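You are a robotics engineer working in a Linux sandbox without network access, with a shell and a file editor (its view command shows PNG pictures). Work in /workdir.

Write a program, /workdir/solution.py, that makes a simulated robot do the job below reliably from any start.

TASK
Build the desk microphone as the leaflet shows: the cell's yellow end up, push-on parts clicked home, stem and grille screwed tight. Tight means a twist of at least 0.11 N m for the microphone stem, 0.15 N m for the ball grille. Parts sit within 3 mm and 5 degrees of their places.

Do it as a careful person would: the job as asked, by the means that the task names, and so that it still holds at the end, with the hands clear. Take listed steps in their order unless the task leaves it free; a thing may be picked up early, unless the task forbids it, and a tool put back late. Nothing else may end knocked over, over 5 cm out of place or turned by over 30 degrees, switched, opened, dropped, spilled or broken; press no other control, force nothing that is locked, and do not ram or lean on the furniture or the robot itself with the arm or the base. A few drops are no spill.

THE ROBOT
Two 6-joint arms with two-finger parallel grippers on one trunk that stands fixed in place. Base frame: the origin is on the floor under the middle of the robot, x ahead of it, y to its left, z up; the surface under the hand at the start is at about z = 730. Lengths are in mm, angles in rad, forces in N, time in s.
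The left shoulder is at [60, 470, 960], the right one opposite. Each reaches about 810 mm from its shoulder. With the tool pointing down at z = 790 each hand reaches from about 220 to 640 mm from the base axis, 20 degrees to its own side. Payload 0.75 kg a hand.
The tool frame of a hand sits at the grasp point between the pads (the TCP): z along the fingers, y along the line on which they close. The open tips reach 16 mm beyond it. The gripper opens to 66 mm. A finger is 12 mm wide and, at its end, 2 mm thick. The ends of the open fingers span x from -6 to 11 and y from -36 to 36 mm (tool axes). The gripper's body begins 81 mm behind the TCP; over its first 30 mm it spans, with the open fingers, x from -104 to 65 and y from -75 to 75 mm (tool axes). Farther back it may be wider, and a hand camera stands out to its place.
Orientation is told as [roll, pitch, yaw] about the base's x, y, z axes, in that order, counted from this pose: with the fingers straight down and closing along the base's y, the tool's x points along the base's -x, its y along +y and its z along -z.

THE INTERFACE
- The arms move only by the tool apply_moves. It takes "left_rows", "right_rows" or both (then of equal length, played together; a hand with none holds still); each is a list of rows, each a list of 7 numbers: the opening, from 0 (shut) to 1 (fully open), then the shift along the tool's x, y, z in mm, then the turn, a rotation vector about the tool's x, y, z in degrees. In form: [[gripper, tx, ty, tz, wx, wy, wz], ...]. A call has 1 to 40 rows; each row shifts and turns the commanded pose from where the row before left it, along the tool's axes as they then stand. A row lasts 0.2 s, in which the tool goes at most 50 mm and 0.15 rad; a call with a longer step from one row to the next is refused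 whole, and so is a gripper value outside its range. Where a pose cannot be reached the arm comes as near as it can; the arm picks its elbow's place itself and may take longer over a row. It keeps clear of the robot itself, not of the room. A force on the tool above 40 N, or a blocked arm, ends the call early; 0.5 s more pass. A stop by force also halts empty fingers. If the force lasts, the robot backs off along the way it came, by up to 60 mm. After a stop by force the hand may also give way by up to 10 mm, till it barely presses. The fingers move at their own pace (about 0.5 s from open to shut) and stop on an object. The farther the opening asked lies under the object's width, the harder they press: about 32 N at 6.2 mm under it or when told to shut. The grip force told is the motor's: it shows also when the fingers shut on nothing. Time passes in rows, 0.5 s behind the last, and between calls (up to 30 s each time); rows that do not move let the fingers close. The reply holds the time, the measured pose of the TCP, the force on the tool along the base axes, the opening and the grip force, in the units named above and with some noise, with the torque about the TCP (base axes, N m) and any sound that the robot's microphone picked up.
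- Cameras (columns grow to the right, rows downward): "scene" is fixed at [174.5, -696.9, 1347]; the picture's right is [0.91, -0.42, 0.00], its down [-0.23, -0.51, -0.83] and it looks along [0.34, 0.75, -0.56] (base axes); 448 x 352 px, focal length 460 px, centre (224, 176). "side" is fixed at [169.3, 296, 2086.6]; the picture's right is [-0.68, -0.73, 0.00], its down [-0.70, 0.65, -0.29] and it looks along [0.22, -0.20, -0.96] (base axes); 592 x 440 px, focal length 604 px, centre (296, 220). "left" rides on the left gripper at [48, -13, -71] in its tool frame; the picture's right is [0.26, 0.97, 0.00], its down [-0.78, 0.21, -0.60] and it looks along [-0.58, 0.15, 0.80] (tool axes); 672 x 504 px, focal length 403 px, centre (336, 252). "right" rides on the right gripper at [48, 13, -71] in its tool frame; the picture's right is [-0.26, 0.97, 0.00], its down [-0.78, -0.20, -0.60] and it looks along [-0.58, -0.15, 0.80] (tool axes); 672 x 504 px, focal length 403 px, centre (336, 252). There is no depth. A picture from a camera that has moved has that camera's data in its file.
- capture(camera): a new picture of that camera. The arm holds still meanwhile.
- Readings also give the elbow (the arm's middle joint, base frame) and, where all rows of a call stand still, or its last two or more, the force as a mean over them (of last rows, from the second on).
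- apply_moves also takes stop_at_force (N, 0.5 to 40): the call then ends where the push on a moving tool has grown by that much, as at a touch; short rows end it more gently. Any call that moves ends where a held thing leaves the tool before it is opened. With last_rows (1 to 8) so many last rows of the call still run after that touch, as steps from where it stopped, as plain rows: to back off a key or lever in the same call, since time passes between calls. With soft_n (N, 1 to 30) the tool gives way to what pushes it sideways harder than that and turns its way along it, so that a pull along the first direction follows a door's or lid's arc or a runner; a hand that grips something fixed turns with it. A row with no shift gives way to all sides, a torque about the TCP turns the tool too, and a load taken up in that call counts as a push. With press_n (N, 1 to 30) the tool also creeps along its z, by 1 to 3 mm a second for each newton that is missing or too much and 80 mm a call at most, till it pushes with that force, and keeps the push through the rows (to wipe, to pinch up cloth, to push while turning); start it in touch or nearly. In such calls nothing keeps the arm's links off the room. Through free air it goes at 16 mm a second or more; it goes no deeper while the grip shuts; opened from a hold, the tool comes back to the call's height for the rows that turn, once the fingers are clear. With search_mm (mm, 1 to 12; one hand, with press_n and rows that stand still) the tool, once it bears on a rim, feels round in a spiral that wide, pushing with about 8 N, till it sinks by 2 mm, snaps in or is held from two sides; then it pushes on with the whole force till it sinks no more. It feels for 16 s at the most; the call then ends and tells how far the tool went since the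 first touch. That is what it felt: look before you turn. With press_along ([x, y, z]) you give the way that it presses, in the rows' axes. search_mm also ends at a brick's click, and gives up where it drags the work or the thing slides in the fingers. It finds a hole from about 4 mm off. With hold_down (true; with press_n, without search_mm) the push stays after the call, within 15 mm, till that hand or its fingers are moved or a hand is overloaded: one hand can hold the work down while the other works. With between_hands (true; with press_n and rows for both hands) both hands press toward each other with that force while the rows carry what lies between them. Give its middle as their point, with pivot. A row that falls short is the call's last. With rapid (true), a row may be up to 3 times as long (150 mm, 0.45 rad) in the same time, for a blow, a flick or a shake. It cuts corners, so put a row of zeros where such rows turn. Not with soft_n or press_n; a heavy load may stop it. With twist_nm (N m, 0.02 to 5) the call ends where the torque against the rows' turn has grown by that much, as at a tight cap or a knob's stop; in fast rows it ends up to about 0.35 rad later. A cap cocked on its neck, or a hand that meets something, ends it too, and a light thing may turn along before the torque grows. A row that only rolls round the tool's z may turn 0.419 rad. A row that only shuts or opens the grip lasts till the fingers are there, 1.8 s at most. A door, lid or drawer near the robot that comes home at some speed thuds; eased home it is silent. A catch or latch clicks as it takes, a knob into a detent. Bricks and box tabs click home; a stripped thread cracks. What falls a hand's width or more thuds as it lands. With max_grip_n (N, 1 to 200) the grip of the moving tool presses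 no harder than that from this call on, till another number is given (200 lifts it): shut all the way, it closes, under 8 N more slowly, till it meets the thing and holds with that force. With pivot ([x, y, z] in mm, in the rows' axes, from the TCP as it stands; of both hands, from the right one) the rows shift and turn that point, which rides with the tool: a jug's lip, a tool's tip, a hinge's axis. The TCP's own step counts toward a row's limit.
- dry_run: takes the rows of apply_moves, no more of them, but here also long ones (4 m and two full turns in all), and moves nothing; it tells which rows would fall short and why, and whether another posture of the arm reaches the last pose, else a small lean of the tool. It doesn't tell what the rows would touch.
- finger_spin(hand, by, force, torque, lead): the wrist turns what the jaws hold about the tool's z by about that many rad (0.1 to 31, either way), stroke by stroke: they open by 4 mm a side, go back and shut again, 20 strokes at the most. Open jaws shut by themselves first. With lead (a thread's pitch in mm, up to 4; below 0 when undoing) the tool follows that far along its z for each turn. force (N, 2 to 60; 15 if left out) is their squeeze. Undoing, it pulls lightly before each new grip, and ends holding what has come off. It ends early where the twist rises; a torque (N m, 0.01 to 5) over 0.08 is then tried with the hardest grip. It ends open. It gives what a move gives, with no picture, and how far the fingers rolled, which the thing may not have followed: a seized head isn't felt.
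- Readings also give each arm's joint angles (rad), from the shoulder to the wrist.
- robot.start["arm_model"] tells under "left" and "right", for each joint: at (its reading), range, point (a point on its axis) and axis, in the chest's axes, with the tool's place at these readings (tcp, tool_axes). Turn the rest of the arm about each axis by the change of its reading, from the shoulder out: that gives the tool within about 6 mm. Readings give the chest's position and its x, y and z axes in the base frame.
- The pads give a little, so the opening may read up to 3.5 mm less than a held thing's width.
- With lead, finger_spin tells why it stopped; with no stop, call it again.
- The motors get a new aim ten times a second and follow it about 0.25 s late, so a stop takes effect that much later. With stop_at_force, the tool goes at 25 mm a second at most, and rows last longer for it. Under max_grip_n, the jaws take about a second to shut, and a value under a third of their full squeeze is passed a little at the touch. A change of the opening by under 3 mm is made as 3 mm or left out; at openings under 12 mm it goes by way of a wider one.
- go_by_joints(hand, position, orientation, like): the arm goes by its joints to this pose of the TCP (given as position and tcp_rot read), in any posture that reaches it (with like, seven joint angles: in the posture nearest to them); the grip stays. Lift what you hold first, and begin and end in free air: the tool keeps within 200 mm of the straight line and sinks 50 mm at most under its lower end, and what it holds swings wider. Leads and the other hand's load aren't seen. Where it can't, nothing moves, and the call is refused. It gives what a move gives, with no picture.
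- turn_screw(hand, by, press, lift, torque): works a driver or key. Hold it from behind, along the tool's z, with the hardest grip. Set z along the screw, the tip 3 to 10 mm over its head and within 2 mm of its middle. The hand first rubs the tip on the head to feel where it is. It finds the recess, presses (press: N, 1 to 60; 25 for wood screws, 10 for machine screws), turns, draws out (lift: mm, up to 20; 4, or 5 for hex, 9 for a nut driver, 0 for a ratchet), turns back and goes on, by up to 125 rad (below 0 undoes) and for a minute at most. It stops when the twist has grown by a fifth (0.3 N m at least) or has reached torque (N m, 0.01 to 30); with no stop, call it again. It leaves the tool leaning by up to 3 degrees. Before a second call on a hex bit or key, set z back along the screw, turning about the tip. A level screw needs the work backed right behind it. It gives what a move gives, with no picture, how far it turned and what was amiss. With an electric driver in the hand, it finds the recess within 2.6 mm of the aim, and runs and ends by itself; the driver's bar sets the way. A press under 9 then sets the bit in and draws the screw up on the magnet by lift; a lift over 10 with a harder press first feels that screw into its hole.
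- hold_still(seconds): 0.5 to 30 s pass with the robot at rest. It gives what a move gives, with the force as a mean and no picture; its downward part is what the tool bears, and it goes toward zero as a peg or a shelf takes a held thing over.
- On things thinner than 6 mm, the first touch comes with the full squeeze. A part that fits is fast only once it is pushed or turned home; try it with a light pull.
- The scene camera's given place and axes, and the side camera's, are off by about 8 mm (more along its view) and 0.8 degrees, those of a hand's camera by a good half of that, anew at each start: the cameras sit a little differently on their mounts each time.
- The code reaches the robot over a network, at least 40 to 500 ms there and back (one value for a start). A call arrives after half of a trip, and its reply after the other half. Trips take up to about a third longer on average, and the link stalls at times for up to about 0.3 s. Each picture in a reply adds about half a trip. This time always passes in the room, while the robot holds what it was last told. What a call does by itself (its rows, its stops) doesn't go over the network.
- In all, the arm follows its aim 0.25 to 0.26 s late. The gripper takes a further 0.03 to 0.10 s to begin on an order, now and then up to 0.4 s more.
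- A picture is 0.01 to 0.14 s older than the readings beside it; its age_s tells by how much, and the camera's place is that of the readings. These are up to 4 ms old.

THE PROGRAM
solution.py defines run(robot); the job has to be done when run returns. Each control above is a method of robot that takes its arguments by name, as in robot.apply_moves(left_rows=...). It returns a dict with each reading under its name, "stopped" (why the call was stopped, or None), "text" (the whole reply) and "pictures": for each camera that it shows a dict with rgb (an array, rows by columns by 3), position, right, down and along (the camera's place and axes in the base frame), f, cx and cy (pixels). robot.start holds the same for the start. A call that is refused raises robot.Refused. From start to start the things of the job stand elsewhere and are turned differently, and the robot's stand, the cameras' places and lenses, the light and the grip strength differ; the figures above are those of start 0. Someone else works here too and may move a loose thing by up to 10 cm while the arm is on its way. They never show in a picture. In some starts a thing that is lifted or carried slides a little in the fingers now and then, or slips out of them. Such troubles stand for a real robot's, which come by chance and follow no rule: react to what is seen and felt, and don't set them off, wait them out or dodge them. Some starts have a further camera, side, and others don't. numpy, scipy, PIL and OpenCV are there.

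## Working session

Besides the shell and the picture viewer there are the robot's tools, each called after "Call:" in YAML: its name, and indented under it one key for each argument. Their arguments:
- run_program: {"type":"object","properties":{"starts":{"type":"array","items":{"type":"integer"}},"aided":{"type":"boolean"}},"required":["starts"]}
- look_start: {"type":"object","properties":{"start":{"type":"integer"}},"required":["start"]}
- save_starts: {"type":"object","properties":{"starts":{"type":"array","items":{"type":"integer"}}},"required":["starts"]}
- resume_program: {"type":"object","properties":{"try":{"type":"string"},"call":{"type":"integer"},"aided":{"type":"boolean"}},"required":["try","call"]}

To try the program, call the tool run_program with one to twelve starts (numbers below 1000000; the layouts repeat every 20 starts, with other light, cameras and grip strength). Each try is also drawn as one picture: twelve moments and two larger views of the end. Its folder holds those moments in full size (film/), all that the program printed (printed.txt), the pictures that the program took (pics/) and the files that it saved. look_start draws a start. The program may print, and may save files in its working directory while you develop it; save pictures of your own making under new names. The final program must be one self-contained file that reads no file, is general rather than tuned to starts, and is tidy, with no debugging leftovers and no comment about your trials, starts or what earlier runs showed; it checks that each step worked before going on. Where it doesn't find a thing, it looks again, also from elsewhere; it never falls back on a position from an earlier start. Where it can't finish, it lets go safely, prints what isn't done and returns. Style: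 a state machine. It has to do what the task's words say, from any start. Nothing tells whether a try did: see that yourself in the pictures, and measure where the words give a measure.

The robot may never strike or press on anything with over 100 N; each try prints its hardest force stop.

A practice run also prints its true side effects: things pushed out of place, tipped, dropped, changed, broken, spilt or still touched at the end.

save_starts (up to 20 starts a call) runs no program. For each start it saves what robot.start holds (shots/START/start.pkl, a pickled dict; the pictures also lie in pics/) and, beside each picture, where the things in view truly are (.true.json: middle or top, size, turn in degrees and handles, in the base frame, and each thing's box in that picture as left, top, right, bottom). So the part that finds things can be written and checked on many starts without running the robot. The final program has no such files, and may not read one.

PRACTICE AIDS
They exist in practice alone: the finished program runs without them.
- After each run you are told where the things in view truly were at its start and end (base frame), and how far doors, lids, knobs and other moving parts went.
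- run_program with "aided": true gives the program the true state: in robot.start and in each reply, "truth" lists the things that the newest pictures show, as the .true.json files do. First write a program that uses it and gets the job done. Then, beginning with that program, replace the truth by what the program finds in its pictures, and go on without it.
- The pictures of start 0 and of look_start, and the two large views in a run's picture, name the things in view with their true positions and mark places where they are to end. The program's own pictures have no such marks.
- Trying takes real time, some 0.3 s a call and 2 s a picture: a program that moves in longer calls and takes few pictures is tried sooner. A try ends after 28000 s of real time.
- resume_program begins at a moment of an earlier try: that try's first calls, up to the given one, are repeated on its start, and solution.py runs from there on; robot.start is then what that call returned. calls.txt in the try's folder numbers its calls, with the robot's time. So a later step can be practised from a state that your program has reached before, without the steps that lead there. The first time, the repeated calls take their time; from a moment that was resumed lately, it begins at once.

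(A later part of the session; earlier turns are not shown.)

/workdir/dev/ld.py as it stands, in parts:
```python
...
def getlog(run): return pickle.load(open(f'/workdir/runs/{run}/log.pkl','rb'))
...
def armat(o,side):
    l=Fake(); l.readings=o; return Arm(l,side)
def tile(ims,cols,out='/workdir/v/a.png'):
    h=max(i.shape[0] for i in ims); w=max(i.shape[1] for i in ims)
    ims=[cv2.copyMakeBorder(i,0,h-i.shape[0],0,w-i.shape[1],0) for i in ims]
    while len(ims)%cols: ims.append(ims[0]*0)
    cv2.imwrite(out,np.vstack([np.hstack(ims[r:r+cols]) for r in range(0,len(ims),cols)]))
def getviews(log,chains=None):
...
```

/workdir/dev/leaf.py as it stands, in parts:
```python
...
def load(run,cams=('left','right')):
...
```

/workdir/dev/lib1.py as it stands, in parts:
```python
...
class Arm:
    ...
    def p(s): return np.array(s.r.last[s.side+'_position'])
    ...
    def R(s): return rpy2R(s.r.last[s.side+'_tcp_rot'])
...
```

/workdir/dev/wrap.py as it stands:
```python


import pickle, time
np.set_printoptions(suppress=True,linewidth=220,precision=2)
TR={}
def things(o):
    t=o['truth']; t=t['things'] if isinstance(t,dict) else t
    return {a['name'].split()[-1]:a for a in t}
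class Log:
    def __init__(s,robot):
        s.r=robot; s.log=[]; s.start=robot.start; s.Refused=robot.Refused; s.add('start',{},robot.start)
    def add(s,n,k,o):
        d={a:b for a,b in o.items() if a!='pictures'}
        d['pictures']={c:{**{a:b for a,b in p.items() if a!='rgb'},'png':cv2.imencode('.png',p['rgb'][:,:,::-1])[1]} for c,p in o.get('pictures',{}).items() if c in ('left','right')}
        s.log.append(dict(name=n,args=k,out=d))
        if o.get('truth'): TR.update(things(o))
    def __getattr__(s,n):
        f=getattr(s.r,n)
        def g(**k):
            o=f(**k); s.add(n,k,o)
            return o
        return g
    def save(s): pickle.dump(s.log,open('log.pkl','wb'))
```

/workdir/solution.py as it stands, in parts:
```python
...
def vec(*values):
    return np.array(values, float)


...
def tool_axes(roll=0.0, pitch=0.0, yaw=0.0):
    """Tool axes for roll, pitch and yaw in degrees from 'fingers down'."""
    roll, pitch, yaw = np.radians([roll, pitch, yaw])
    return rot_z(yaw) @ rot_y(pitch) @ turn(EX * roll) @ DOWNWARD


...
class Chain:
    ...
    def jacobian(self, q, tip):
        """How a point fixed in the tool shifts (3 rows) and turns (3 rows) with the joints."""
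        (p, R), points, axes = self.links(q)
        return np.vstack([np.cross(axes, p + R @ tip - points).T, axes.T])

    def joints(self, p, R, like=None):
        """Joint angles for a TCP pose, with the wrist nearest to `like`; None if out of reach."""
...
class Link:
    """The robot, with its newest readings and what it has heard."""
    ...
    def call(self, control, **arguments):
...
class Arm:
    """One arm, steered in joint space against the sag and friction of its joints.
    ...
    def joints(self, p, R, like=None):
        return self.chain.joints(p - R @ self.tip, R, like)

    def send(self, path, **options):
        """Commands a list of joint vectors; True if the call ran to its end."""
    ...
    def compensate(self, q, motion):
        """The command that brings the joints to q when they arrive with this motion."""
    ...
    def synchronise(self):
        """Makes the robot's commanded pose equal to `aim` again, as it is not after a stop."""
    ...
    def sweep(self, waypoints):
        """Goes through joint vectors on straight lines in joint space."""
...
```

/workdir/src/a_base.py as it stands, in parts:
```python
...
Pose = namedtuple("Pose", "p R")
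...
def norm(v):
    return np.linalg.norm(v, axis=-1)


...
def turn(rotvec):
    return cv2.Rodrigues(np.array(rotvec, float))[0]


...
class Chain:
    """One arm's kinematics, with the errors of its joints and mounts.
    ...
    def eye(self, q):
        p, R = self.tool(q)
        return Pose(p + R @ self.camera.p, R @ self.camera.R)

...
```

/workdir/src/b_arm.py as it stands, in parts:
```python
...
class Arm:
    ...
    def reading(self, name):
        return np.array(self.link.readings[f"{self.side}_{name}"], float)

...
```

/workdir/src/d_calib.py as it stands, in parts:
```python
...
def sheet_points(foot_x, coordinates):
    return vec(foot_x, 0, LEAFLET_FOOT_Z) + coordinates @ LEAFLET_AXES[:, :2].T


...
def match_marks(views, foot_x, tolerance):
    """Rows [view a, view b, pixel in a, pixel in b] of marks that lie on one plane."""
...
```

View /workdir/v/a.png

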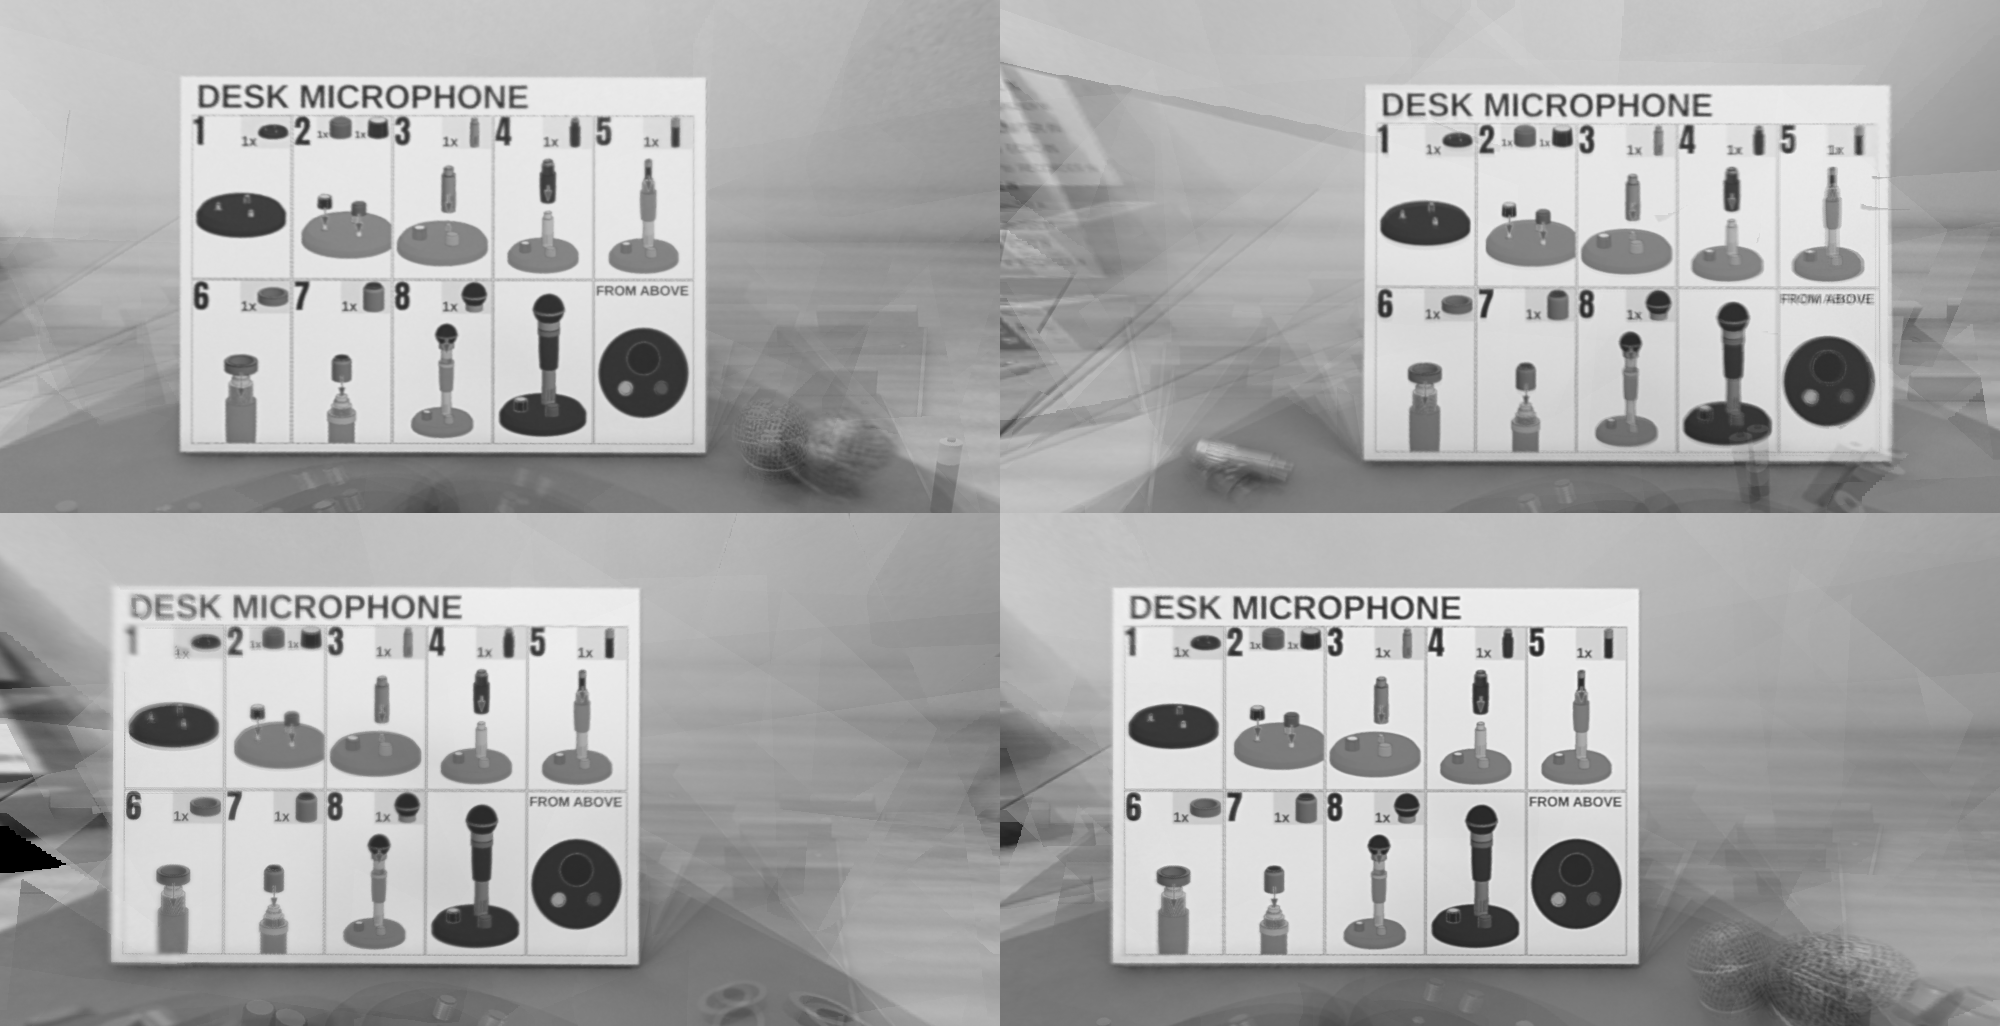

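```bash
cd /workdir/dev; cat > t.py <<'E'
from ld import *
cal=pickle.load(open('cal24.pkl','rb'))
for s in (1,7,5):
    log=getlog(f'024_start{s}'); ch={k:Chain(k,e) for k,e in cal[s][0].items()}; x0=cal[s][1]
    vs=getviews(log,ch); cv=vs[:8]+vs[13:21]; m=match_marks(cv,x0,1.5); a,b=m[:,:2].T.astype(int)
    d=np.c_[(m[:,2:4]-cv[0].centre)/cv[0].focal,np.ones(len(m))]
    P=np.array([v.eye.p for v in cv]); R=np.array([v.eye.R for v in cv])
    def mis(x):
        x=x.reshape(16,6); Rn=np.array([r@turn(w[:3]/1000) for r,w in zip(R,x)]); Pn=P+x[:,3:]
        rays=np.einsum('nij,nj->ni',Rn[a],d); h=(Pn[a]-sheet_points(x0,np.zeros(2)))@LEAFLET_AXES[:,2]; X=Pn[a]-rays*(h/(rays@LEAFLET_AXES[:,2]))[:,None]
        l=np.einsum('nij,ni->nj',Rn[b],X-Pn[b]); return l[:,:2]/l[:,2:]*cv[0].focal-(m[:,4:]-cv[0].centre)
    r=least_squares(lambda x:np.r_[mis(x).ravel(),x*np.tile([.1,.1,.1,1,1,1],16)],np.zeros(96),loss='soft_l1',f_scale=0.4)
    print(s,'free',np.median(norm(mis(r.x))).round(2))
    for v,x in zip(cv,r.x.reshape(16,6)):
        e=log[v.i]; p=e['out']['pictures'][v.side]; qm=armat(log[v.i-1]['out'],v.side).q
        print(v.side[0],x.round(1),'dq',((v.q-qm)*1e3).round(1),'age',p['age_s'],round(e['out']['clock']-log[v.i-1]['out']['clock'],2) if 'clock' in e['out'] else '')
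print(p.keys(),p['position'],p['right'])
E
python t.py
```

```text
1 free 0.25
l [ 1.6 -1.1 -2.6  0.2  2.5  1.6] dq [ 0.2  0.9  0.7  3.  -1.9 -2. ] age 0.087 
l [-1.5 -2.9 -2.6  1.3  0.4  0.2] dq [ 2.7  1.5 -0.3  1.8 -1.5  0.2] age 0.087 
l [-2.1  0.5 -2.3 -0.9  0.2  0.7] dq [ 0.6  3.6 -4.5 -2.1  0.2  1.1] age 0.098 
l [-1.8 -4.5  3.3  0.4  0.9 -0. ] dq [-0.1  2.5 -2.6  1.5  1.3  2.4] age 0.096 
l [-1.4  7.5 -4.1 -1.2 -1.5 -1.2] dq [ 0.5  1.5 -0.5 -1.6 -0.1 -0.5] age 0.1 
l [-4.   4.1  0.8  0.1 -1.2  0.1] dq [-0.   2.2 -0.1 -1.1 -3.9  3.3] age 0.1 
l [-3.   3.   0.8 -1.6 -0.9  0.3] dq [-0.3  0.8 -0.2 -2.5 -1.4  2.5] age 0.11 
l [-1.1 -2.7 -7.9 -1.2  1.6  0.2] dq [-0.   3.6 -6.2  2.   2.1 -1.9] age 0.091 
r [ 2.   6.6  1.1  1.4 -4.3  1.3] dq [-1.8 -2.5  3.9  7.2 -2.  -6.1] age 0.101 
r [-4.7  8.9 -2.1  4.6 -1.4 -0.5] dq [-0.4 -2.2  3.8 -0.   0.3  0.9] age 0.102 
r [-9.3 -5.9 -4.   0.9  2.9 -2.4] dq [-0.5 -1.5  1.4 -3.2  0.9  0.6] age 0.102 
r [-3.2  4.7 -2.6  0.7 -0.3 -2.3] dq [-0.5 -2.1  3.9  0.5 -0.5 -1.3] age 0.114 
r [  1.1 -10.8  -0.9  -0.3   3.4  -1.3] dq [ 0.9 -1.3  2.6 -1.5  0.2 -0.1] age 0.095 
r [-5.1 -1.  -2.3  2.3  0.7 -0.7] dq [ 2.6 -0.3  3.1 -3.6 -2.2  5.9] age 0.095 
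r [-0.6 -0.8 -5.8 -0.3 -0.2  0.2] dq [ 0.7 -3.1  1.6 -0.9 -1.3 -1.1] age 0.115 
r [-4.5  8.2  7.8 -1.8 -2.2  0. ] dq [ 0.6 -0.9 -0.2  2.5  1.9 -0.2] age 0.093 
7 free 0.34
l [ 0.9 -0.3  6.1  0.3  0.4  3.2] dq [  2.8   1.3   8.1  10.1  -9.6 -10.7] age 0.033 
l [-3.2  0.4  0.7 -0.8 -0.3 -1. ] dq [0. 0. 0. 0. 0. 0.] age 0.043 
l [-133.2  258.    93.9  -15.1  -65.8  -35.5] dq [ -0.    3.    4.7   9.2  -6.  -10.3] age 0.043 
l [-4.7 10.6 -3.3 -0.9 -3.4  1.3] dq [ 1.3 -4.8 10.2  0.3 -5.3 -0.4] age 0.045 
l [ 1.6 -1.2 -3.6  0.2 -0.1  1. ] dq [-3.2 -2.   8.9 -5.4 -6.7  3.3] age 0.04 
l [-1.  -0.4 -2.2 -0.1 -0.6  0.3] dq [ -0.6   5.8   5.7 -14.7  -6.1  17.6] age 0.04 
l [-0.9  2.4 -1.6  0.2 -0.7 -0.7] dq [0. 0. 0. 0. 0. 0.] age 0.038 
l [ 1.3 -0.5  0.4  0.5  0.6  0.6] dq [-0.4  5.5 -1.2 -0.5 -1.8  5.1] age 0.039 
r [-0.5  0.6  0.4  0.6 -0.1  0.2] dq [-4.2 -0.8  1.   4.7  1.4 -6.7] age 0.034 
r [-1.7  1.2  0.5  0.1  0.1 -0.4] dq [-3.2 -0.3  1.   1.   1.5 -2.8] age 0.034 
r [-0.6 -1.2  0.2 -0.5  0.1  0.3] dq [-1.4  0.4 -0.4  1.  -0.1 -2.8] age 0.023 
r [-2.9 -0.6 -1.  -0.8  0.1  0.1] dq [-1.5 -0.8 -0.8 -0.3  3.5 -0.4] age 0.025 
r [ 0.1 -1.3  1.5  0.   0.7  0.1] dq [-0.6 -3.2  3.  -2.  -1.1 -0.8] age 0.03 
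r [-1.6 -0.1 -0.4  0.5  0.2 -0.4] dq [-0.4 -2.6  3.  -2.4 -1.8  2.7] age 0.041 
r [-0.  -2.9 -1.4 -1.2  0.9  0.3] dq [-1.9 -4.1  2.3 -1.4 -2.6 -1.8] age 0.038 
r [-4.1  1.8  1.3 -0.4  0.  -0.8] dq [-1.1 -0.4 -0.5  1.9  0.2  0. ] age 0.029 
5 free 0.23
l [ 1.9  1.  -1.2  0.4  0.1  0.6] dq [-2.7 -0.8  2.2  3.5 -0.7 -4. ] age 0.094 
l [ 2.3  0.4 -0.5  0.2 -0.4  0.3] dq [-3.6 -2.2  3.5 -1.3 -0.1 -1.8] age 0.103 
l [ 1.2  2.3 -0.9 -1.8  0.2  0.2] dq [-1.2  2.7 -3.2 -1.  -0.3 -1.4] age 0.111 
l [ 0.8  2.3  0.2  0.1 -0.5  0.4] dq [-1.6 -1.1  1.8  1.9  3.8  1.2] age 0.106 
l [-1.4  0.8 -0.6 -0.3 -0.  -1.1] dq [-0.4 -2.3  4.3 -2.5 -0.7  1.8] age 0.104 
l [ 0.3  0.2 -0.2 -0.1 -0.2 -0.2] dq [ 0.1 -0.5  2.2  0.7 -1.5  1.2] age 0.099 
l [ 1.6  0.2 -1.8 -0.4 -0.   0. ] dq [-1.3 -2.   2.4 -2.1 -1.2  1.3] age 0.088 
l [ 2.5  0.3 -1.4  0.2  0.5  0.1] dq [-0.5  1.1 -2.1  1.9  2.2  0.7] age 0.086 
r [ 1.   0.6  1.2  1.1  0.4 -0. ] dq [-3.1  0.9  0.3  5.9  1.5 -4.9] age 0.098 
r [2.6 1.  0.7 0.6 0.1 0.4] dq [-0.7  0.3 -0.3 -4.5  0.5  2.7] age 0.087 
r [ 0.2 -2.1 -0.7 -1.  -0.  -0.3] dq [-0.2  2.5 -5.  -4.9  2.1  1.3] age 0.085 
r [ 0.7 -2.7  0.5 -0.1  0.7 -0.1] dq [-0.4  4.5 -9.2  0.7  5.4  3.1] age 0.09 
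r [-3.4 -0.6 -0.4  0.1 -1.  -1.5] dq [ 1.2  0.2  0.5 -3.5  0.9 -2. ] age 0.078 
r [ 0.   0.3 -1.9 -0.2 -0.4 -0.5] dq [-1.6 -1.3  0.7  0.7 -3.2 -2.2] age 0.083 
r [ 0.8 -0.2  1.3 -0.4 -0.2 -0.2] dq [-1.3 -0.2 -0.3  0.9 -2.3 -3. ] age 0.102 
r [ 2.1 -1.3 -1.3  0.5  0.4  0.3] dq [-0.2  2.8 -6.2  1.3  1.7 -2.1] age 0.087 
dict_keys(['position', 'right', 'down', 'along', 'f', 'cx', 'cy', 'age_s', 'png']) [ 319.1  -20.9 1050.9] [0.36 0.88 0.3 ]
```

```bash
cd /workdir; cat > dev/x_21.py <<'E'
CAL=[(380,320,1060,-25,-50,-15),(280,270,880,-25,-30,-20),(400,80,880,-5,-35,-55),(330,20,960,0,0,-60),(420,300,860,0,0,-20),(330,20,860,0,-20,-60)]
def run(robot):
    r=Log(robot); f=open('dbg.txt','w')
    try:
        link=Link(r); A=Arm(link,'left'); B=Arm(link,'right')
        def go(A,v):
            m=-A.chain.sign; A.sweep([A.joints(vec(v[0],m*v[1],v[2]),tool_axes(m*v[3],v[4],m*v[5]))])
        B.synchronise(); go(B,(250,420,1020,0,0,-15)); A.synchronise()
        for mode in (0,1):
          for v in CAL:
            if mode==0: go(A,v)
            else:
                q=A.joints(vec(*v[:3]),tool_axes(*v[3:])); c=A.compensate(q,q-A.q); a=A.aim
                n=int(max(np.abs(c-a).max()/0.06,4)); u=np.linspace(0,1,n+1)[1:]; u=u*u*(3-2*u)
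                try: A.send([a+(c-a)*t for t in u])
                except Trouble as e: print(e,file=f)
            q=A.joints(vec(*v[:3]),tool_axes(*v[3:])); s=[]
            for k in range(5):
                s.append(' '.join(f'{x:3.0f}' for x in (A.q-q)*1e3)); link.call('hold_still',seconds=0.5 if k<3 else 3)
            print(mode,' | '.join(s),file=f)
    finally: r.save(); f.close()
E
cat src/*.py dev/wrap.py dev/x_21.py > solution.py
```

```text
(no output)
```

Call:
run_program:
  starts: [1,7]
  aided: true

```text
start 1: the program ran to its end; ended at 159 s after 75 calls; force stops 0; side effects: none; picture: runs/025_start1/film.png
truly, at the start (base frame, mm): microphone cell middle [501.0, -209.0, 765.0], turned -35.0 degrees; channel colour ring middle [339.0, -434.0, 745.0], turned 14.0 degrees; gain wheel knob middle [424.0, 266.0, 748.0], turned -56.0 degrees; talk button cap middle [378.0, 150.0, 748.0], turned 151.0 degrees; microphone stem middle [535.0, 208.0, 750.0], turned -117.0 degrees; microphone barrel middle [303.0, 257.0, 756.0], turned -4.0 degrees; ball grille middle [315.0, -235.0, 768.0], turned -74.0 degrees; microphone capsule middle [293.0, -88.0, 753.0], turned 137.0 degrees; microphone base middle [423.0, -100.0, 758.0], turned -90.0 degrees; microphone work board middle [478.0, -100.0, 750.0], turned -90.0 degrees; microphone leaflet middle [642.0, -100.0, 873.0], turned -90.0 degrees
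truly, at the end (base frame, mm): microphone cell middle [501.0, -209.0, 765.0], turned -35.0 degrees; channel colour ring middle [339.0, -434.0, 745.0], turned 14.0 degrees; gain wheel knob middle [424.0, 266.0, 748.0], turned -56.0 degrees; talk button cap middle [378.0, 150.0, 748.0], turned 151.0 degrees; microphone stem middle [535.0, 208.0, 750.0], turned -117.0 degrees; microphone barrel middle [303.0, 257.0, 756.0], turned -4.0 degrees; ball grille middle [315.0, -235.0, 768.0], turned -74.0 degrees; microphone capsule middle [293.0, -88.0, 753.0], turned 137.0 degrees; microphone base middle [423.0, -100.0, 758.0], turned -90.0 degrees; microphone work board middle [478.0, -100.0, 750.0], turned -90.0 degrees

start 7: the program ran to its end; ended at 157 s after 75 calls; force stops 0; side effects: none; picture: runs/025_start7/film.png
truly, at the start (base frame, mm): microphone cell middle [273.0, -244.0, 765.0], turned -122.0 degrees; channel colour ring middle [443.0, -199.0, 745.0], turned 25.0 degrees; gain wheel knob middle [414.0, 202.0, 748.0], turned -179.0 degrees; talk button cap middle [380.0, 450.0, 748.0], turned 30.0 degrees; microphone stem middle [318.0, 461.0, 750.0], turned -161.0 degrees; microphone barrel middle [278.0, 253.0, 756.0], turned -166.0 degrees; ball grille middle [297.0, -23.0, 768.0], turned -120.0 degrees; microphone capsule middle [282.0, -139.0, 753.0], turned -119.0 degrees; microphone base middle [373.0, 100.0, 758.0], turned -90.0 degrees; microphone work board middle [428.0, 100.0, 750.0], turned -90.0 degrees; microphone leaflet middle [592.0, 100.0, 873.0], turned -90.0 degrees
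truly, at the end (base frame, mm): microphone cell middle [273.0, -244.0, 765.0], turned -122.0 degrees; channel colour ring middle [443.0, -199.0, 745.0], turned 25.0 degrees; gain wheel knob middle [414.0, 202.0, 748.0], turned -179.0 degrees; talk button cap middle [380.0, 450.0, 748.0], turned 30.0 degrees; microphone stem middle [318.0, 461.0, 750.0], turned -161.0 degrees; microphone barrel middle [278.0, 253.0, 756.0], turned -166.0 degrees; ball grille middle [297.0, -23.0, 768.0], turned -120.0 degrees; microphone capsule middle [282.0, -139.0, 753.0], turned -119.0 degrees; microphone base middle [373.0, 100.0, 758.0], turned -90.0 degrees; microphone work board middle [428.0, 100.0, 750.0], turned -90.0 degrees; microphone leaflet middle [592.0, 100.0, 873.0], turned -90.0 degrees
```

```bash
cd /workdir; cat runs/025_start1/dbg.txt; echo; cat runs/025_start7/dbg.txt
```

```text
0  -7   2  -9  -6  12  -0 |  -8   1  -6  -0  11  -4 |  -8   1  -5  -0  11  -4 |  -8   0  -5  -0  11  -4 | -10   0  -4   1  11  -7
0   8   6  -9  -8  -5   9 |   9   8  -7  -4  -8   8 |   9   8  -7  -4  -8   8 |   9   8  -6  -4  -8   8 |   9   7  -4  -5  -7   7
0  -4   1  -2   4  10  -4 |  -3   3  -8  -8  14   3 |  -3   3  -9  -8  14   3 |  -3   4 -11  -9  15   3 |  -3   4 -13  -9  16   3
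0   2 -12  18   2 -10  -2 |   2 -10  13  -2  -5  -2 |   3 -10  13  -2  -5  -1 |   3 -10  13  -2  -6  -1 |   3  -9  11  -2  -5  -1
0   0  -1  -4  -2   3   3 |   1  -3  -1  -2  -1   3 |   0  -4  -0  -2  -1   3 |  -0  -4  -1  -2  -1   3 |  -0  -5   1  -3  -1   4
0   1  -2   4   4   5  -5 |   1   0  -1   4   5  -6 |   1  -0  -1   4   4  -6 |   1   0  -2   4   4  -6 |   1   0  -3   4   3  -6
1   1   2  -8  -9   3   8 |  -0   1  -8 -10   5   9 |  -0   1  -7 -10   5   9 |  -0   1  -7 -10   5   9 |  -0   1  -5  -9   4   9
apply_moves was refused: row 3 steps farther than a row can; nothing moved
1 -347 -237 -368 -358 310 242 | -348 -237 -368 -357 311 241 | -348 -237 -368 -357 311 241 | -348 -238 -367 -357 311 241 | -348 -238 -367 -357 311 241
1   7   4  -1 -14  -3  22 |   6   5  -3 -13   0  19 |   7   5  -4 -13  -1  19 |   6   6  -5 -13  -0  19 |   7   7  -7 -13   1  19
1   0  -0   4   0  -2  -7 |   0  -0   3   0  -2  -7 |   0   0   2   0  -1  -7 |   1   0   2  -0  -1  -6 |   2   1  -1  -2  -0  -5
1   5   2  -6   0   5   2 |   5   1  -4   0   3   3 |   5   1  -4   0   3   3 |   5   1  -3   0   3   3 |   4  -0  -2   0   3   2
apply_moves was refused: row 5 steps farther than a row can; nothing moved
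1 -583 -185 259 -10 275 121 | -583 -185 259 -10 275 121 | -583 -185 260 -10 275 121 | -584 -186 260 -10 275 121 | -584 -187 260 -10 276 121

0   4  -1  -4 -16   5  14 |   2  -3  -2 -12   3  11 |   2  -4  -1 -12   3  11 |   2  -4  -1 -12   3  10 |   0  -4  -1 -11   6  10
0 -18  -2   8  18   9 -33 | -18  -1   9  23   9 -37 | -18  -1   9  23   9 -37 | -18  -2  10  23   9 -37 | -17  -2  11  23   7 -37
0   2  -6  12   4  -0  -2 |   1  -2   8  -1   0  -1 |   1  -2   8  -1  -0  -1 |   2  -2   7  -2   0  -0 |   2  -0   5  -1   0   0
0   3  -7  18  -2 -13  -2 |   3  -7  15  -5  -8  -1 |   3  -7  15  -5  -8  -1 |   3  -6  13  -5  -7  -1 |   3  -5  12  -5  -8  -0
0  -2  -4  -0   2   2  -5 |  -2  -7   5   2  -1  -5 |  -2  -7   5   2  -1  -5 |  -2  -7   5   2  -1  -5 |  -2  -8   7   3  -1  -4
0   4  -2   6   4  -0  -3 |   4  -2   5   4  -2  -3 |   3  -1   4   3  -1  -2 |   4  -1   5   3  -3  -4 |   4  -1   4   3  -2  -4
1  -4  -4   1   1   4  -6 |  -4  -5   2   1   5  -6 |  -4  -6   3   1   5  -6 |  -5  -6   4   2   5  -7 |  -6  -7   5   1   6  -7
apply_moves was refused: row 3 steps farther than a row can; nothing moved
1 -351 -245 -357 -347 311 226 | -352 -245 -358 -347 312 225 | -351 -246 -357 -347 311 226 | -352 -246 -357 -347 311 226 | -352 -247 -356 -347 311 225
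1  -0  -1   8   6  -2  -7 |  -0  -1   8   5  -3  -6 |   0  -0   7   5  -3  -6 |   0  -0   7   5  -4  -5 |   1   0   6   5  -5  -5
1  -0  -2   6  -2  -4  -2 |   0  -2   6  -2  -4  -2 |   0  -2   6  -2  -4  -2 |   0  -2   5  -2  -5  -2 |   1  -1   4  -3  -5  -1
1  -1  -1  -4   1   2   2 |  -3  -2  -2   3  -2   2 |  -3  -2  -2   3  -2   2 |  -3  -2  -1   3  -2   2 |  -4  -4   0   4  -2   2
apply_moves was refused: row 5 steps farther than a row can; nothing moved
1 -591 -188 262  -6 270 120 | -591 -189 263  -7 269 120 | -591 -189 263  -7 268 120 | -591 -190 264  -7 269 120 | -591 -190 264  -7 269 120
```

```bash
cd /workdir; cat > dev/x_22.py <<'E'
def run(robot):
    r=Log(robot); f=open('dbg.txt','w')
    try:
        link=Link(r); A=Arm(link,'left'); B=Arm(link,'right')
        def go(A,v):
            m=-A.chain.sign; A.sweep([A.joints(vec(v[0],m*v[1],v[2]),tool_axes(m*v[3],v[4],m*v[5]))])
        B.synchronise(); go(B,(250,420,1020,0,0,-15)); A.synchronise(); go(A,(330,20,900,0,0,-60)); link.call('hold_still',seconds=1)
        def seq(name,dq,n,rows=1):
            print(name,file=f); s=[]
            for k in range(n):
                A.send([A.aim+dq/1e3]*rows); s.append((A.q-A.aim)*1e3)
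            for j,row in enumerate(np.array(s).T): print('  j',j+1,' '.join(f'{x:5.1f}' for x in row),file=f)
        seq('zero',vec(0,0,0,0,0,0),14)
        seq('j5 +1',vec(0,0,0,0,1,0),20)
        seq('j5 -3',vec(0,0,0,0,-3,0),14)
        seq('j4 +2',vec(0,0,0,2,0,0),20)
        J=A.read.jacobian(A.q,np.zeros(3)); dz=np.linalg.solve(J,vec(0,0,-1,0,0,0))*1e3; print(dz,file=f)
        seq('z -1',dz,24)
        seq('z -1 x3',dz,20,3)
        seq('zero',vec(0,0,0,0,0,0),10)
    finally: r.save(); f.close()
E
cat src/*.py dev/wrap.py dev/x_22.py > solution.py
```

```text
(no output)
```

Call:
run_program:
  starts: [1]
  aided: true

```text
start 1: the program ran to its end; ended at 114 s after 127 calls; force stops 0; side effects: none; picture: runs/026_start1/film.png
truly, at the start (base frame, mm): microphone cell middle [501.0, -209.0, 765.0], turned -35.0 degrees; channel colour ring middle [339.0, -434.0, 745.0], turned 14.0 degrees; gain wheel knob middle [424.0, 266.0, 748.0], turned -56.0 degrees; talk button cap middle [378.0, 150.0, 748.0], turned 151.0 degrees; microphone stem middle [535.0, 208.0, 750.0], turned -117.0 degrees; microphone barrel middle [303.0, 257.0, 756.0], turned -4.0 degrees; ball grille middle [315.0, -235.0, 768.0], turned -74.0 degrees; microphone capsule middle [293.0, -88.0, 753.0], turned 137.0 degrees; microphone base middle [423.0, -100.0, 758.0], turned -90.0 degrees; microphone work board middle [478.0, -100.0, 750.0], turned -90.0 degrees; microphone leaflet middle [642.0, -100.0, 873.0], turned -90.0 degrees
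truly, at the end (base frame, mm): microphone cell middle [501.0, -209.0, 765.0], turned -35.0 degrees; channel colour ring middle [339.0, -434.0, 745.0], turned 14.0 degrees; gain wheel knob middle [424.0, 266.0, 748.0], turned -56.0 degrees; talk button cap middle [378.0, 150.0, 748.0], turned 151.0 degrees; microphone stem middle [535.0, 208.0, 750.0], turned -117.0 degrees; microphone barrel middle [303.0, 257.0, 756.0], turned -4.0 degrees; ball grille middle [315.0, -235.0, 768.0], turned -74.0 degrees; microphone capsule middle [293.0, -88.0, 753.0], turned 137.0 degrees; microphone base middle [423.0, -100.0, 758.0], turned -90.0 degrees; microphone work board middle [478.0, -100.0, 750.0], turned -90.0 degrees; microphone leaflet middle [642.0, -100.0, 873.0], turned -90.0 degrees
```

```bash
cd /workdir; cat runs/026_start1/dbg.txt
```

```text
zero
  j 1   6.4   6.1   6.1   6.0   5.5   5.5   5.2   5.2   5.0   4.9   4.8   4.6   4.5   4.4
  j 2  14.7  15.1  15.4  15.8  15.7  16.3  16.4  16.7  16.8  16.9  17.1  17.2  17.0  17.0
  j 3   0.6  -0.4  -0.9  -1.5  -1.2  -2.2  -2.4  -2.9  -3.1  -3.3  -4.2  -4.4  -4.0  -4.1
  j 4  -2.2  -2.2  -2.3  -2.3  -2.3  -2.4  -2.2  -2.2  -2.2  -2.3  -2.3  -2.2  -2.3  -2.3
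  j 5  14.8  15.5  15.4  15.5  14.1  14.6  14.6  14.5  14.5  14.4  14.9  14.9  14.2  13.6
  j 6   8.2   8.0   8.0   7.9   7.6   7.6   6.8   6.8   6.7   6.6   6.5   6.4   6.3   6.2
j5 +1
  j 1   4.5   4.4   4.3   4.4   4.3   4.2   4.2   3.9   3.9   3.9   3.7   3.7   3.6   3.9   3.9   3.9   3.7   3.7   3.6   3.1
  j 2  16.9  17.4  17.9  17.5  17.4  17.4  17.0  17.8  17.8  17.6  17.7  17.3  16.7  16.8  17.2  17.2  17.3  17.3  17.3  17.7
  j 3  -3.9  -4.5   5.6   8.0   8.4   8.8   9.9  11.2  11.2  11.1  11.0  12.0  13.2  12.7  11.6  11.6  11.4  11.4  11.5  10.6
  j 4  -2.2  -2.2  -2.4  -2.4  -2.4  -2.4  -2.4  -2.7  -0.5  -0.5  -0.4  -0.4  -0.4  -2.5  -2.5  -2.5  -2.5  -2.5  -2.6  -0.5
  j 5   9.0   6.1  -0.7  -1.8  -2.9  -4.0  -5.7  -0.5  -0.8  -1.6  -2.6  -5.6  -7.5  -0.2   2.2   1.2   0.1  -0.9  -2.2   2.5
  j 6   6.3   6.2   5.5   5.5   5.4   5.4   5.4   5.9   5.6   5.6   5.2   3.2   3.1   3.6   3.6   3.6   3.5   3.5   3.4   2.8
j5 -3
  j 1   3.1   3.4   3.3   3.1   2.9   2.9   2.5   2.8   2.8   2.5   2.4   2.5   2.7   2.6
  j 2  17.5  17.4  17.5  17.4  18.0  18.0  18.0  18.0  17.9  18.1  18.1  18.1  17.8  17.6
  j 3   9.1   6.8   6.9   7.1   6.3   6.3   6.4   6.4   6.6   4.2   3.7   7.3   8.2   8.5
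  j 4  -0.6  -0.4  -0.3  -0.4  -0.3  -0.3  -0.4  -0.3  -0.3  -0.3  -0.3  -0.1  -0.1  -0.1
  j 5   6.8   7.1   1.6   5.2   4.0   7.0   6.3   5.7  10.3  14.0  16.2  -2.1   0.2   3.3
  j 6   2.7   3.0   2.9   2.8   2.6   2.6   2.3   2.5   2.5   2.3   2.2   2.2   2.4   2.3
j4 +2
  j 1   2.6   2.5   2.6   2.0   2.1   2.1   2.0   2.0   2.2   1.9   2.0   2.2   2.2   2.2   2.2   1.8   1.9   2.3   2.6   2.4
  j 2  17.6  18.0  18.5  18.2  18.5  18.5  18.3  18.1  18.4  18.7  19.0  18.7  18.4  18.5  18.7  18.8  18.5  18.7  18.8  18.9
  j 3   8.5   7.8   6.9   6.2   6.0   6.0   6.3   6.8   6.5   6.1   5.9   6.4   7.0   7.1   6.9   7.2   7.7   7.2   7.1   6.9
  j 4  -2.1  -4.1  -6.1   1.3  -0.6  -2.6  -4.7  -6.7   0.6  -0.7  -2.7  -4.2  -6.2  -8.2  -5.0  -2.9  -4.9  -5.9  -7.8  -9.2
  j 5   3.3   5.2   5.7   4.3   4.1   4.1   4.1   4.2   2.5   3.0   2.8   2.3   1.7   1.5  -0.5  -2.0  -1.9   0.6   0.6   2.6
  j 6   2.3   2.3   2.3   0.5   0.6   0.6   0.5   0.6  -1.4  -1.0  -0.9   0.4   0.4   2.4   3.0   3.5   3.5   3.7   3.9   3.7
[-0.    0.84  1.89  0.02 -2.73 -0.09]
z -1
  j 1   2.4   2.4   2.5   2.5   2.2   2.1   2.1   1.9   2.1   2.4   2.2   2.2   2.1   2.0   2.0   2.2   1.9   2.0   1.8   1.8   1.7   1.6   1.9   1.7
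  j 2  18.0  17.2  16.5  15.7  15.6  14.9  14.0  16.1  14.9  14.8  14.6  13.9  14.5  17.4  16.7  20.5  19.9  18.7  17.7  17.1  16.5  17.9  16.8  16.1
  j 3   5.0   3.1   1.1  -0.4  -2.7  -4.4  -5.4  -7.2  -5.9  -7.9  -8.6  -7.0  -8.0  -9.2 -11.0 -14.0 -13.6 -11.1  -6.9  -8.6 -10.3 -12.0 -10.9 -10.3
  j 4  -9.2  -9.2  -9.3  -6.0  -1.7  -1.7  -1.0  -1.0  -0.8  -1.5  -1.5  -1.5  -1.1  -1.1  -1.1  -1.1  -1.2  -0.9  -0.9  -1.0  -1.0  -0.3  -0.2  -0.3
  j 5   5.3   8.1   8.8   5.8  12.6  14.5  12.2  13.6  10.3  13.6  13.5  12.2  13.4  13.1  15.6  13.8  14.6  14.5  12.0  13.7  14.2  11.4  12.9  13.1
  j 6   3.8   3.9   3.3   2.6   1.9   2.0   1.7   1.6   3.1   3.5   3.4   3.4   3.3   3.2   3.3   3.3   3.2   2.7   2.5   2.5   2.5   2.2   2.5   2.3
z -1 x3
  j 1   1.9   2.0   2.1   2.1   2.1   2.0   1.6   1.7   2.1   2.0   2.2   2.0   2.1   2.2   2.4   2.7   2.4   2.9   2.7   2.8
  j 2  15.5  15.7  15.5  13.9  13.3  12.7  12.3  11.5  13.5  16.0  15.4  15.4  15.2  14.6  14.0  14.2  14.1  16.5  16.3  15.6
  j 3  -8.0  -6.2  -7.9  -5.0  -6.4  -2.0   1.2  -0.2  -3.0  -3.8  -5.0  -4.2  -5.3  -6.5  -7.5  -5.3  -6.6  -7.8  -5.0  -6.0
  j 4  -0.3  -1.0  -1.0  -1.0  -1.0  -1.0  -1.1  -1.1  -1.0  -0.4  -1.0  -0.3  -0.3  -0.3  -0.3  -1.0  -0.8  -0.7  -0.7  -0.7
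  j 5  11.8  10.7  12.6  12.9  13.6  10.2   9.6   9.3  10.1  12.1  10.7   8.2   9.1  11.5  11.9  10.8  13.0  14.1   9.7  11.4
  j 6   2.4   2.7   2.8   2.8   2.9   2.7   2.4   2.4   2.8   2.6   2.9   2.5   2.6   2.7   2.9   3.3   2.6   2.9   2.6   2.8
zero
  j 1   3.0   2.7   2.8   2.9   3.1   2.6   2.8   2.9   2.9   2.9
  j 2  15.7  15.5  15.7  15.6  15.5  16.3  16.9  17.1  17.1  17.2
  j 3  -5.8  -5.8  -5.5  -5.0  -4.2  -4.6  -4.9  -5.0  -4.6  -4.4
  j 4  -0.7  -0.7  -0.7  -0.7  -0.7  -0.7  -0.7  -0.7  -0.9  -0.3
  j 5  11.3  12.7  12.5  12.4  11.4  10.9  11.5  11.7  11.6  11.5
  j 6   2.9   2.8   2.8   2.9   3.0   2.6   2.8   2.9   2.9   2.8
```

```bash
cd /workdir/dev; cat > t.py <<'E'
from ld import *
log=getlog('026_start1'); side='left'
g=[e for e in log if e['name']=='go_by_joints' and e['args']['hand']==side][0]
T=Pose(np.array(g['args']['position']),tool_axes(*np.degrees(g['args']['orientation']))); rows=[]
for e in log:
    if e['name']=='apply_moves' and side+'_rows' in e['args']:
        for r in e['args'][side+'_rows']: T=Pose(T.p+T.R@r[1:4],T.R@turn(np.radians(r[4:])))
        A=armat(e['out'],side); q=A.q; qa=A.read.joints(*T,q); J=A.read.jacobian(q,np.zeros(3))
        tau=-(J[:3].T@A.reading('ft_force')*1e-3+J[3:].T@A.reading('wrist_torque'))
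        rows.append((q,qa,tau,J))
rows=rows[1:]
for name,a,b in (('j5+',12,34),('j5-',34,48),('j4+',48,68),('z',68,92)):
    print(name)
    for j in ((2,4) if name[:2]!='j4' else (0,3)):
        print(' dq ',j+1,' '.join(f'{(r[0][j]-rows[a][0][j])*1e3:5.1f}' for r in rows[a:b]))
        print(' cmd',j+1,' '.join(f'{(r[1][j]-rows[a][0][j])*1e3:5.1f}' for r in rows[a:b]))
        print(' tau',j+1,' '.join(f'{r[2][j]:5.2f}' for r in rows[a:b]))
E
python t.py
```

```text
j5+
 dq  3   0.0  -0.1   0.1  -0.5   9.6  12.0  12.4  12.8  13.9  15.2  15.2  15.2  15.0  16.0  17.2  16.7  15.6  15.6  15.4  15.4  15.5  14.6
 cmd 3   4.0   4.0   4.0   4.0   4.0   4.0   4.0   4.0   4.0   4.0   4.0   4.0   4.0   4.0   4.0   4.0   4.0   4.0   4.0   4.0   4.0   4.0
 tau 3 -1.20 -1.03  0.70  0.82  1.77  1.44  1.52  1.48  1.29 -0.00  0.15  0.06 -0.07  0.78  0.60 -1.25 -1.28  0.43  0.34  0.52 -0.41 -1.34
 dq  5   0.0  -0.6  -4.3  -6.1 -11.9 -12.0 -12.1 -12.2 -12.9  -6.7  -6.0  -5.8  -5.9  -7.8  -8.7  -0.4   3.0   3.0   2.9   2.9   2.6   8.3
 cmd 5 -14.2 -14.2 -13.2 -12.2 -11.2 -10.2  -9.2  -8.2  -7.2  -6.2  -5.2  -4.2  -3.2  -2.2  -1.2  -0.2   0.8   1.8   2.8   3.8   4.8   5.8
 tau 5 -0.90 -0.97  0.18  0.40  1.00  1.09  1.10  1.01  0.86  0.08  0.18  0.04 -0.01  0.44  0.45 -0.84 -0.75  0.16  0.14  0.18 -0.38 -0.68
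j5-
 dq  3   0.0  -2.3  -2.2  -2.1  -2.8  -2.8  -2.8  -2.7  -2.6  -5.0  -5.4  -1.8  -1.0  -0.7
 cmd 3  -9.1  -9.1  -9.1  -9.1  -9.1  -9.1  -9.1  -9.1  -9.1  -9.1  -9.1  -9.1  -9.1  -9.1
 tau 3 -2.00 -0.87  0.23 -2.05 -0.52 -0.70 -0.38  0.57 -2.44 -2.33 -1.42  1.43 -0.10 -0.35
 dq  5   0.0  -2.7 -11.2 -10.5 -14.8 -14.8 -18.5 -22.1 -20.5 -19.8 -20.6 -41.9 -42.6 -42.5
 cmd 5  -6.8  -9.8 -12.8 -15.8 -18.8 -21.8 -24.8 -27.8 -30.8 -33.8 -36.8 -39.8 -42.8 -45.8
 tau 5 -1.33 -0.71  0.03 -1.19 -0.57 -0.39 -0.33  0.34 -1.46 -1.65 -1.21  0.85  0.06 -0.22
j4+
 dq  1   0.0  -0.0   0.1  -0.6  -0.5  -0.5  -0.6  -0.5  -0.4  -0.7  -0.6  -0.3  -0.3  -0.3  -0.4  -0.7  -0.7  -0.2   0.0  -0.2
 cmd 1  -2.6  -2.6  -2.6  -2.6  -2.6  -2.6  -2.6  -2.6  -2.6  -2.6  -2.6  -2.6  -2.6  -2.6  -2.6  -2.6  -2.6  -2.6  -2.6  -2.6
 tau 1  0.49  0.14  0.47 -0.22  0.43 -0.13 -0.14  0.15 -0.23 -0.20 -0.43  0.09  0.24 -0.21 -0.10 -0.06 -0.01  0.09 -0.42  0.05
 dq  4   0.0  -0.0  -0.0   9.4   9.4   9.4   9.4   9.4  18.6  19.4  19.4  19.9  19.9  19.9  25.0  29.1  29.1  30.2  30.2  30.9
 cmd 4   2.1   4.1   6.1   8.1  10.1  12.1  14.1  16.1  18.1  20.1  22.1  24.1  26.1  28.1  30.1  32.1  34.1  36.1  38.1  40.1
 tau 4  0.16  0.12  0.17 -0.07  0.16 -0.04 -0.01  0.11 -0.08 -0.09 -0.13  0.08  0.13 -0.02  0.00 -0.03  0.03  0.12 -0.10  0.04
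z
 dq  3   0.0   0.0  -0.2   0.2  -0.1   0.0   0.9   1.0   4.2   4.1   5.3   8.8   9.7  10.4  10.5   9.4  11.7  16.0  22.1  22.3  22.6  22.8  25.7  28.2
 cmd 3  -5.0  -3.1  -1.3   0.6   2.5   4.4   6.3   8.2  10.1  12.0  13.9  15.8  17.7  19.6  21.5  23.4  25.3  27.2  29.1  31.0  32.9  34.7  36.6  38.5
 tau 3 -1.17 -1.31 -1.02  0.09 -1.66 -0.69  1.11 -0.07  1.01  0.92  0.72  1.18  0.54  0.14 -0.15  0.67  0.90  0.88  1.09  1.28  0.49  0.60  1.12  0.86
 dq  5   0.0   0.0  -2.0  -7.8  -3.6  -4.5  -9.6 -10.9 -17.0 -16.3 -19.2 -23.2 -24.7 -27.8 -28.0 -32.5 -34.4 -37.3 -42.5 -43.6 -45.8 -51.4 -52.6 -55.1
 cmd 5  -5.3  -8.1 -10.8 -13.5 -16.3 -19.0 -21.7 -24.5 -27.2 -29.9 -32.7 -35.4 -38.1 -40.9 -43.6 -46.3 -49.1 -51.8 -54.6 -57.3 -60.0 -62.8 -65.5 -68.2
 tau 5 -0.78 -1.09 -0.70 -0.17 -1.28 -0.66  0.31 -0.40  0.23  0.24  0.03  0.42 -0.22 -0.24 -0.33  0.03  0.26  0.37  0.39  0.59  0.03  0.10  0.25  0.21
```

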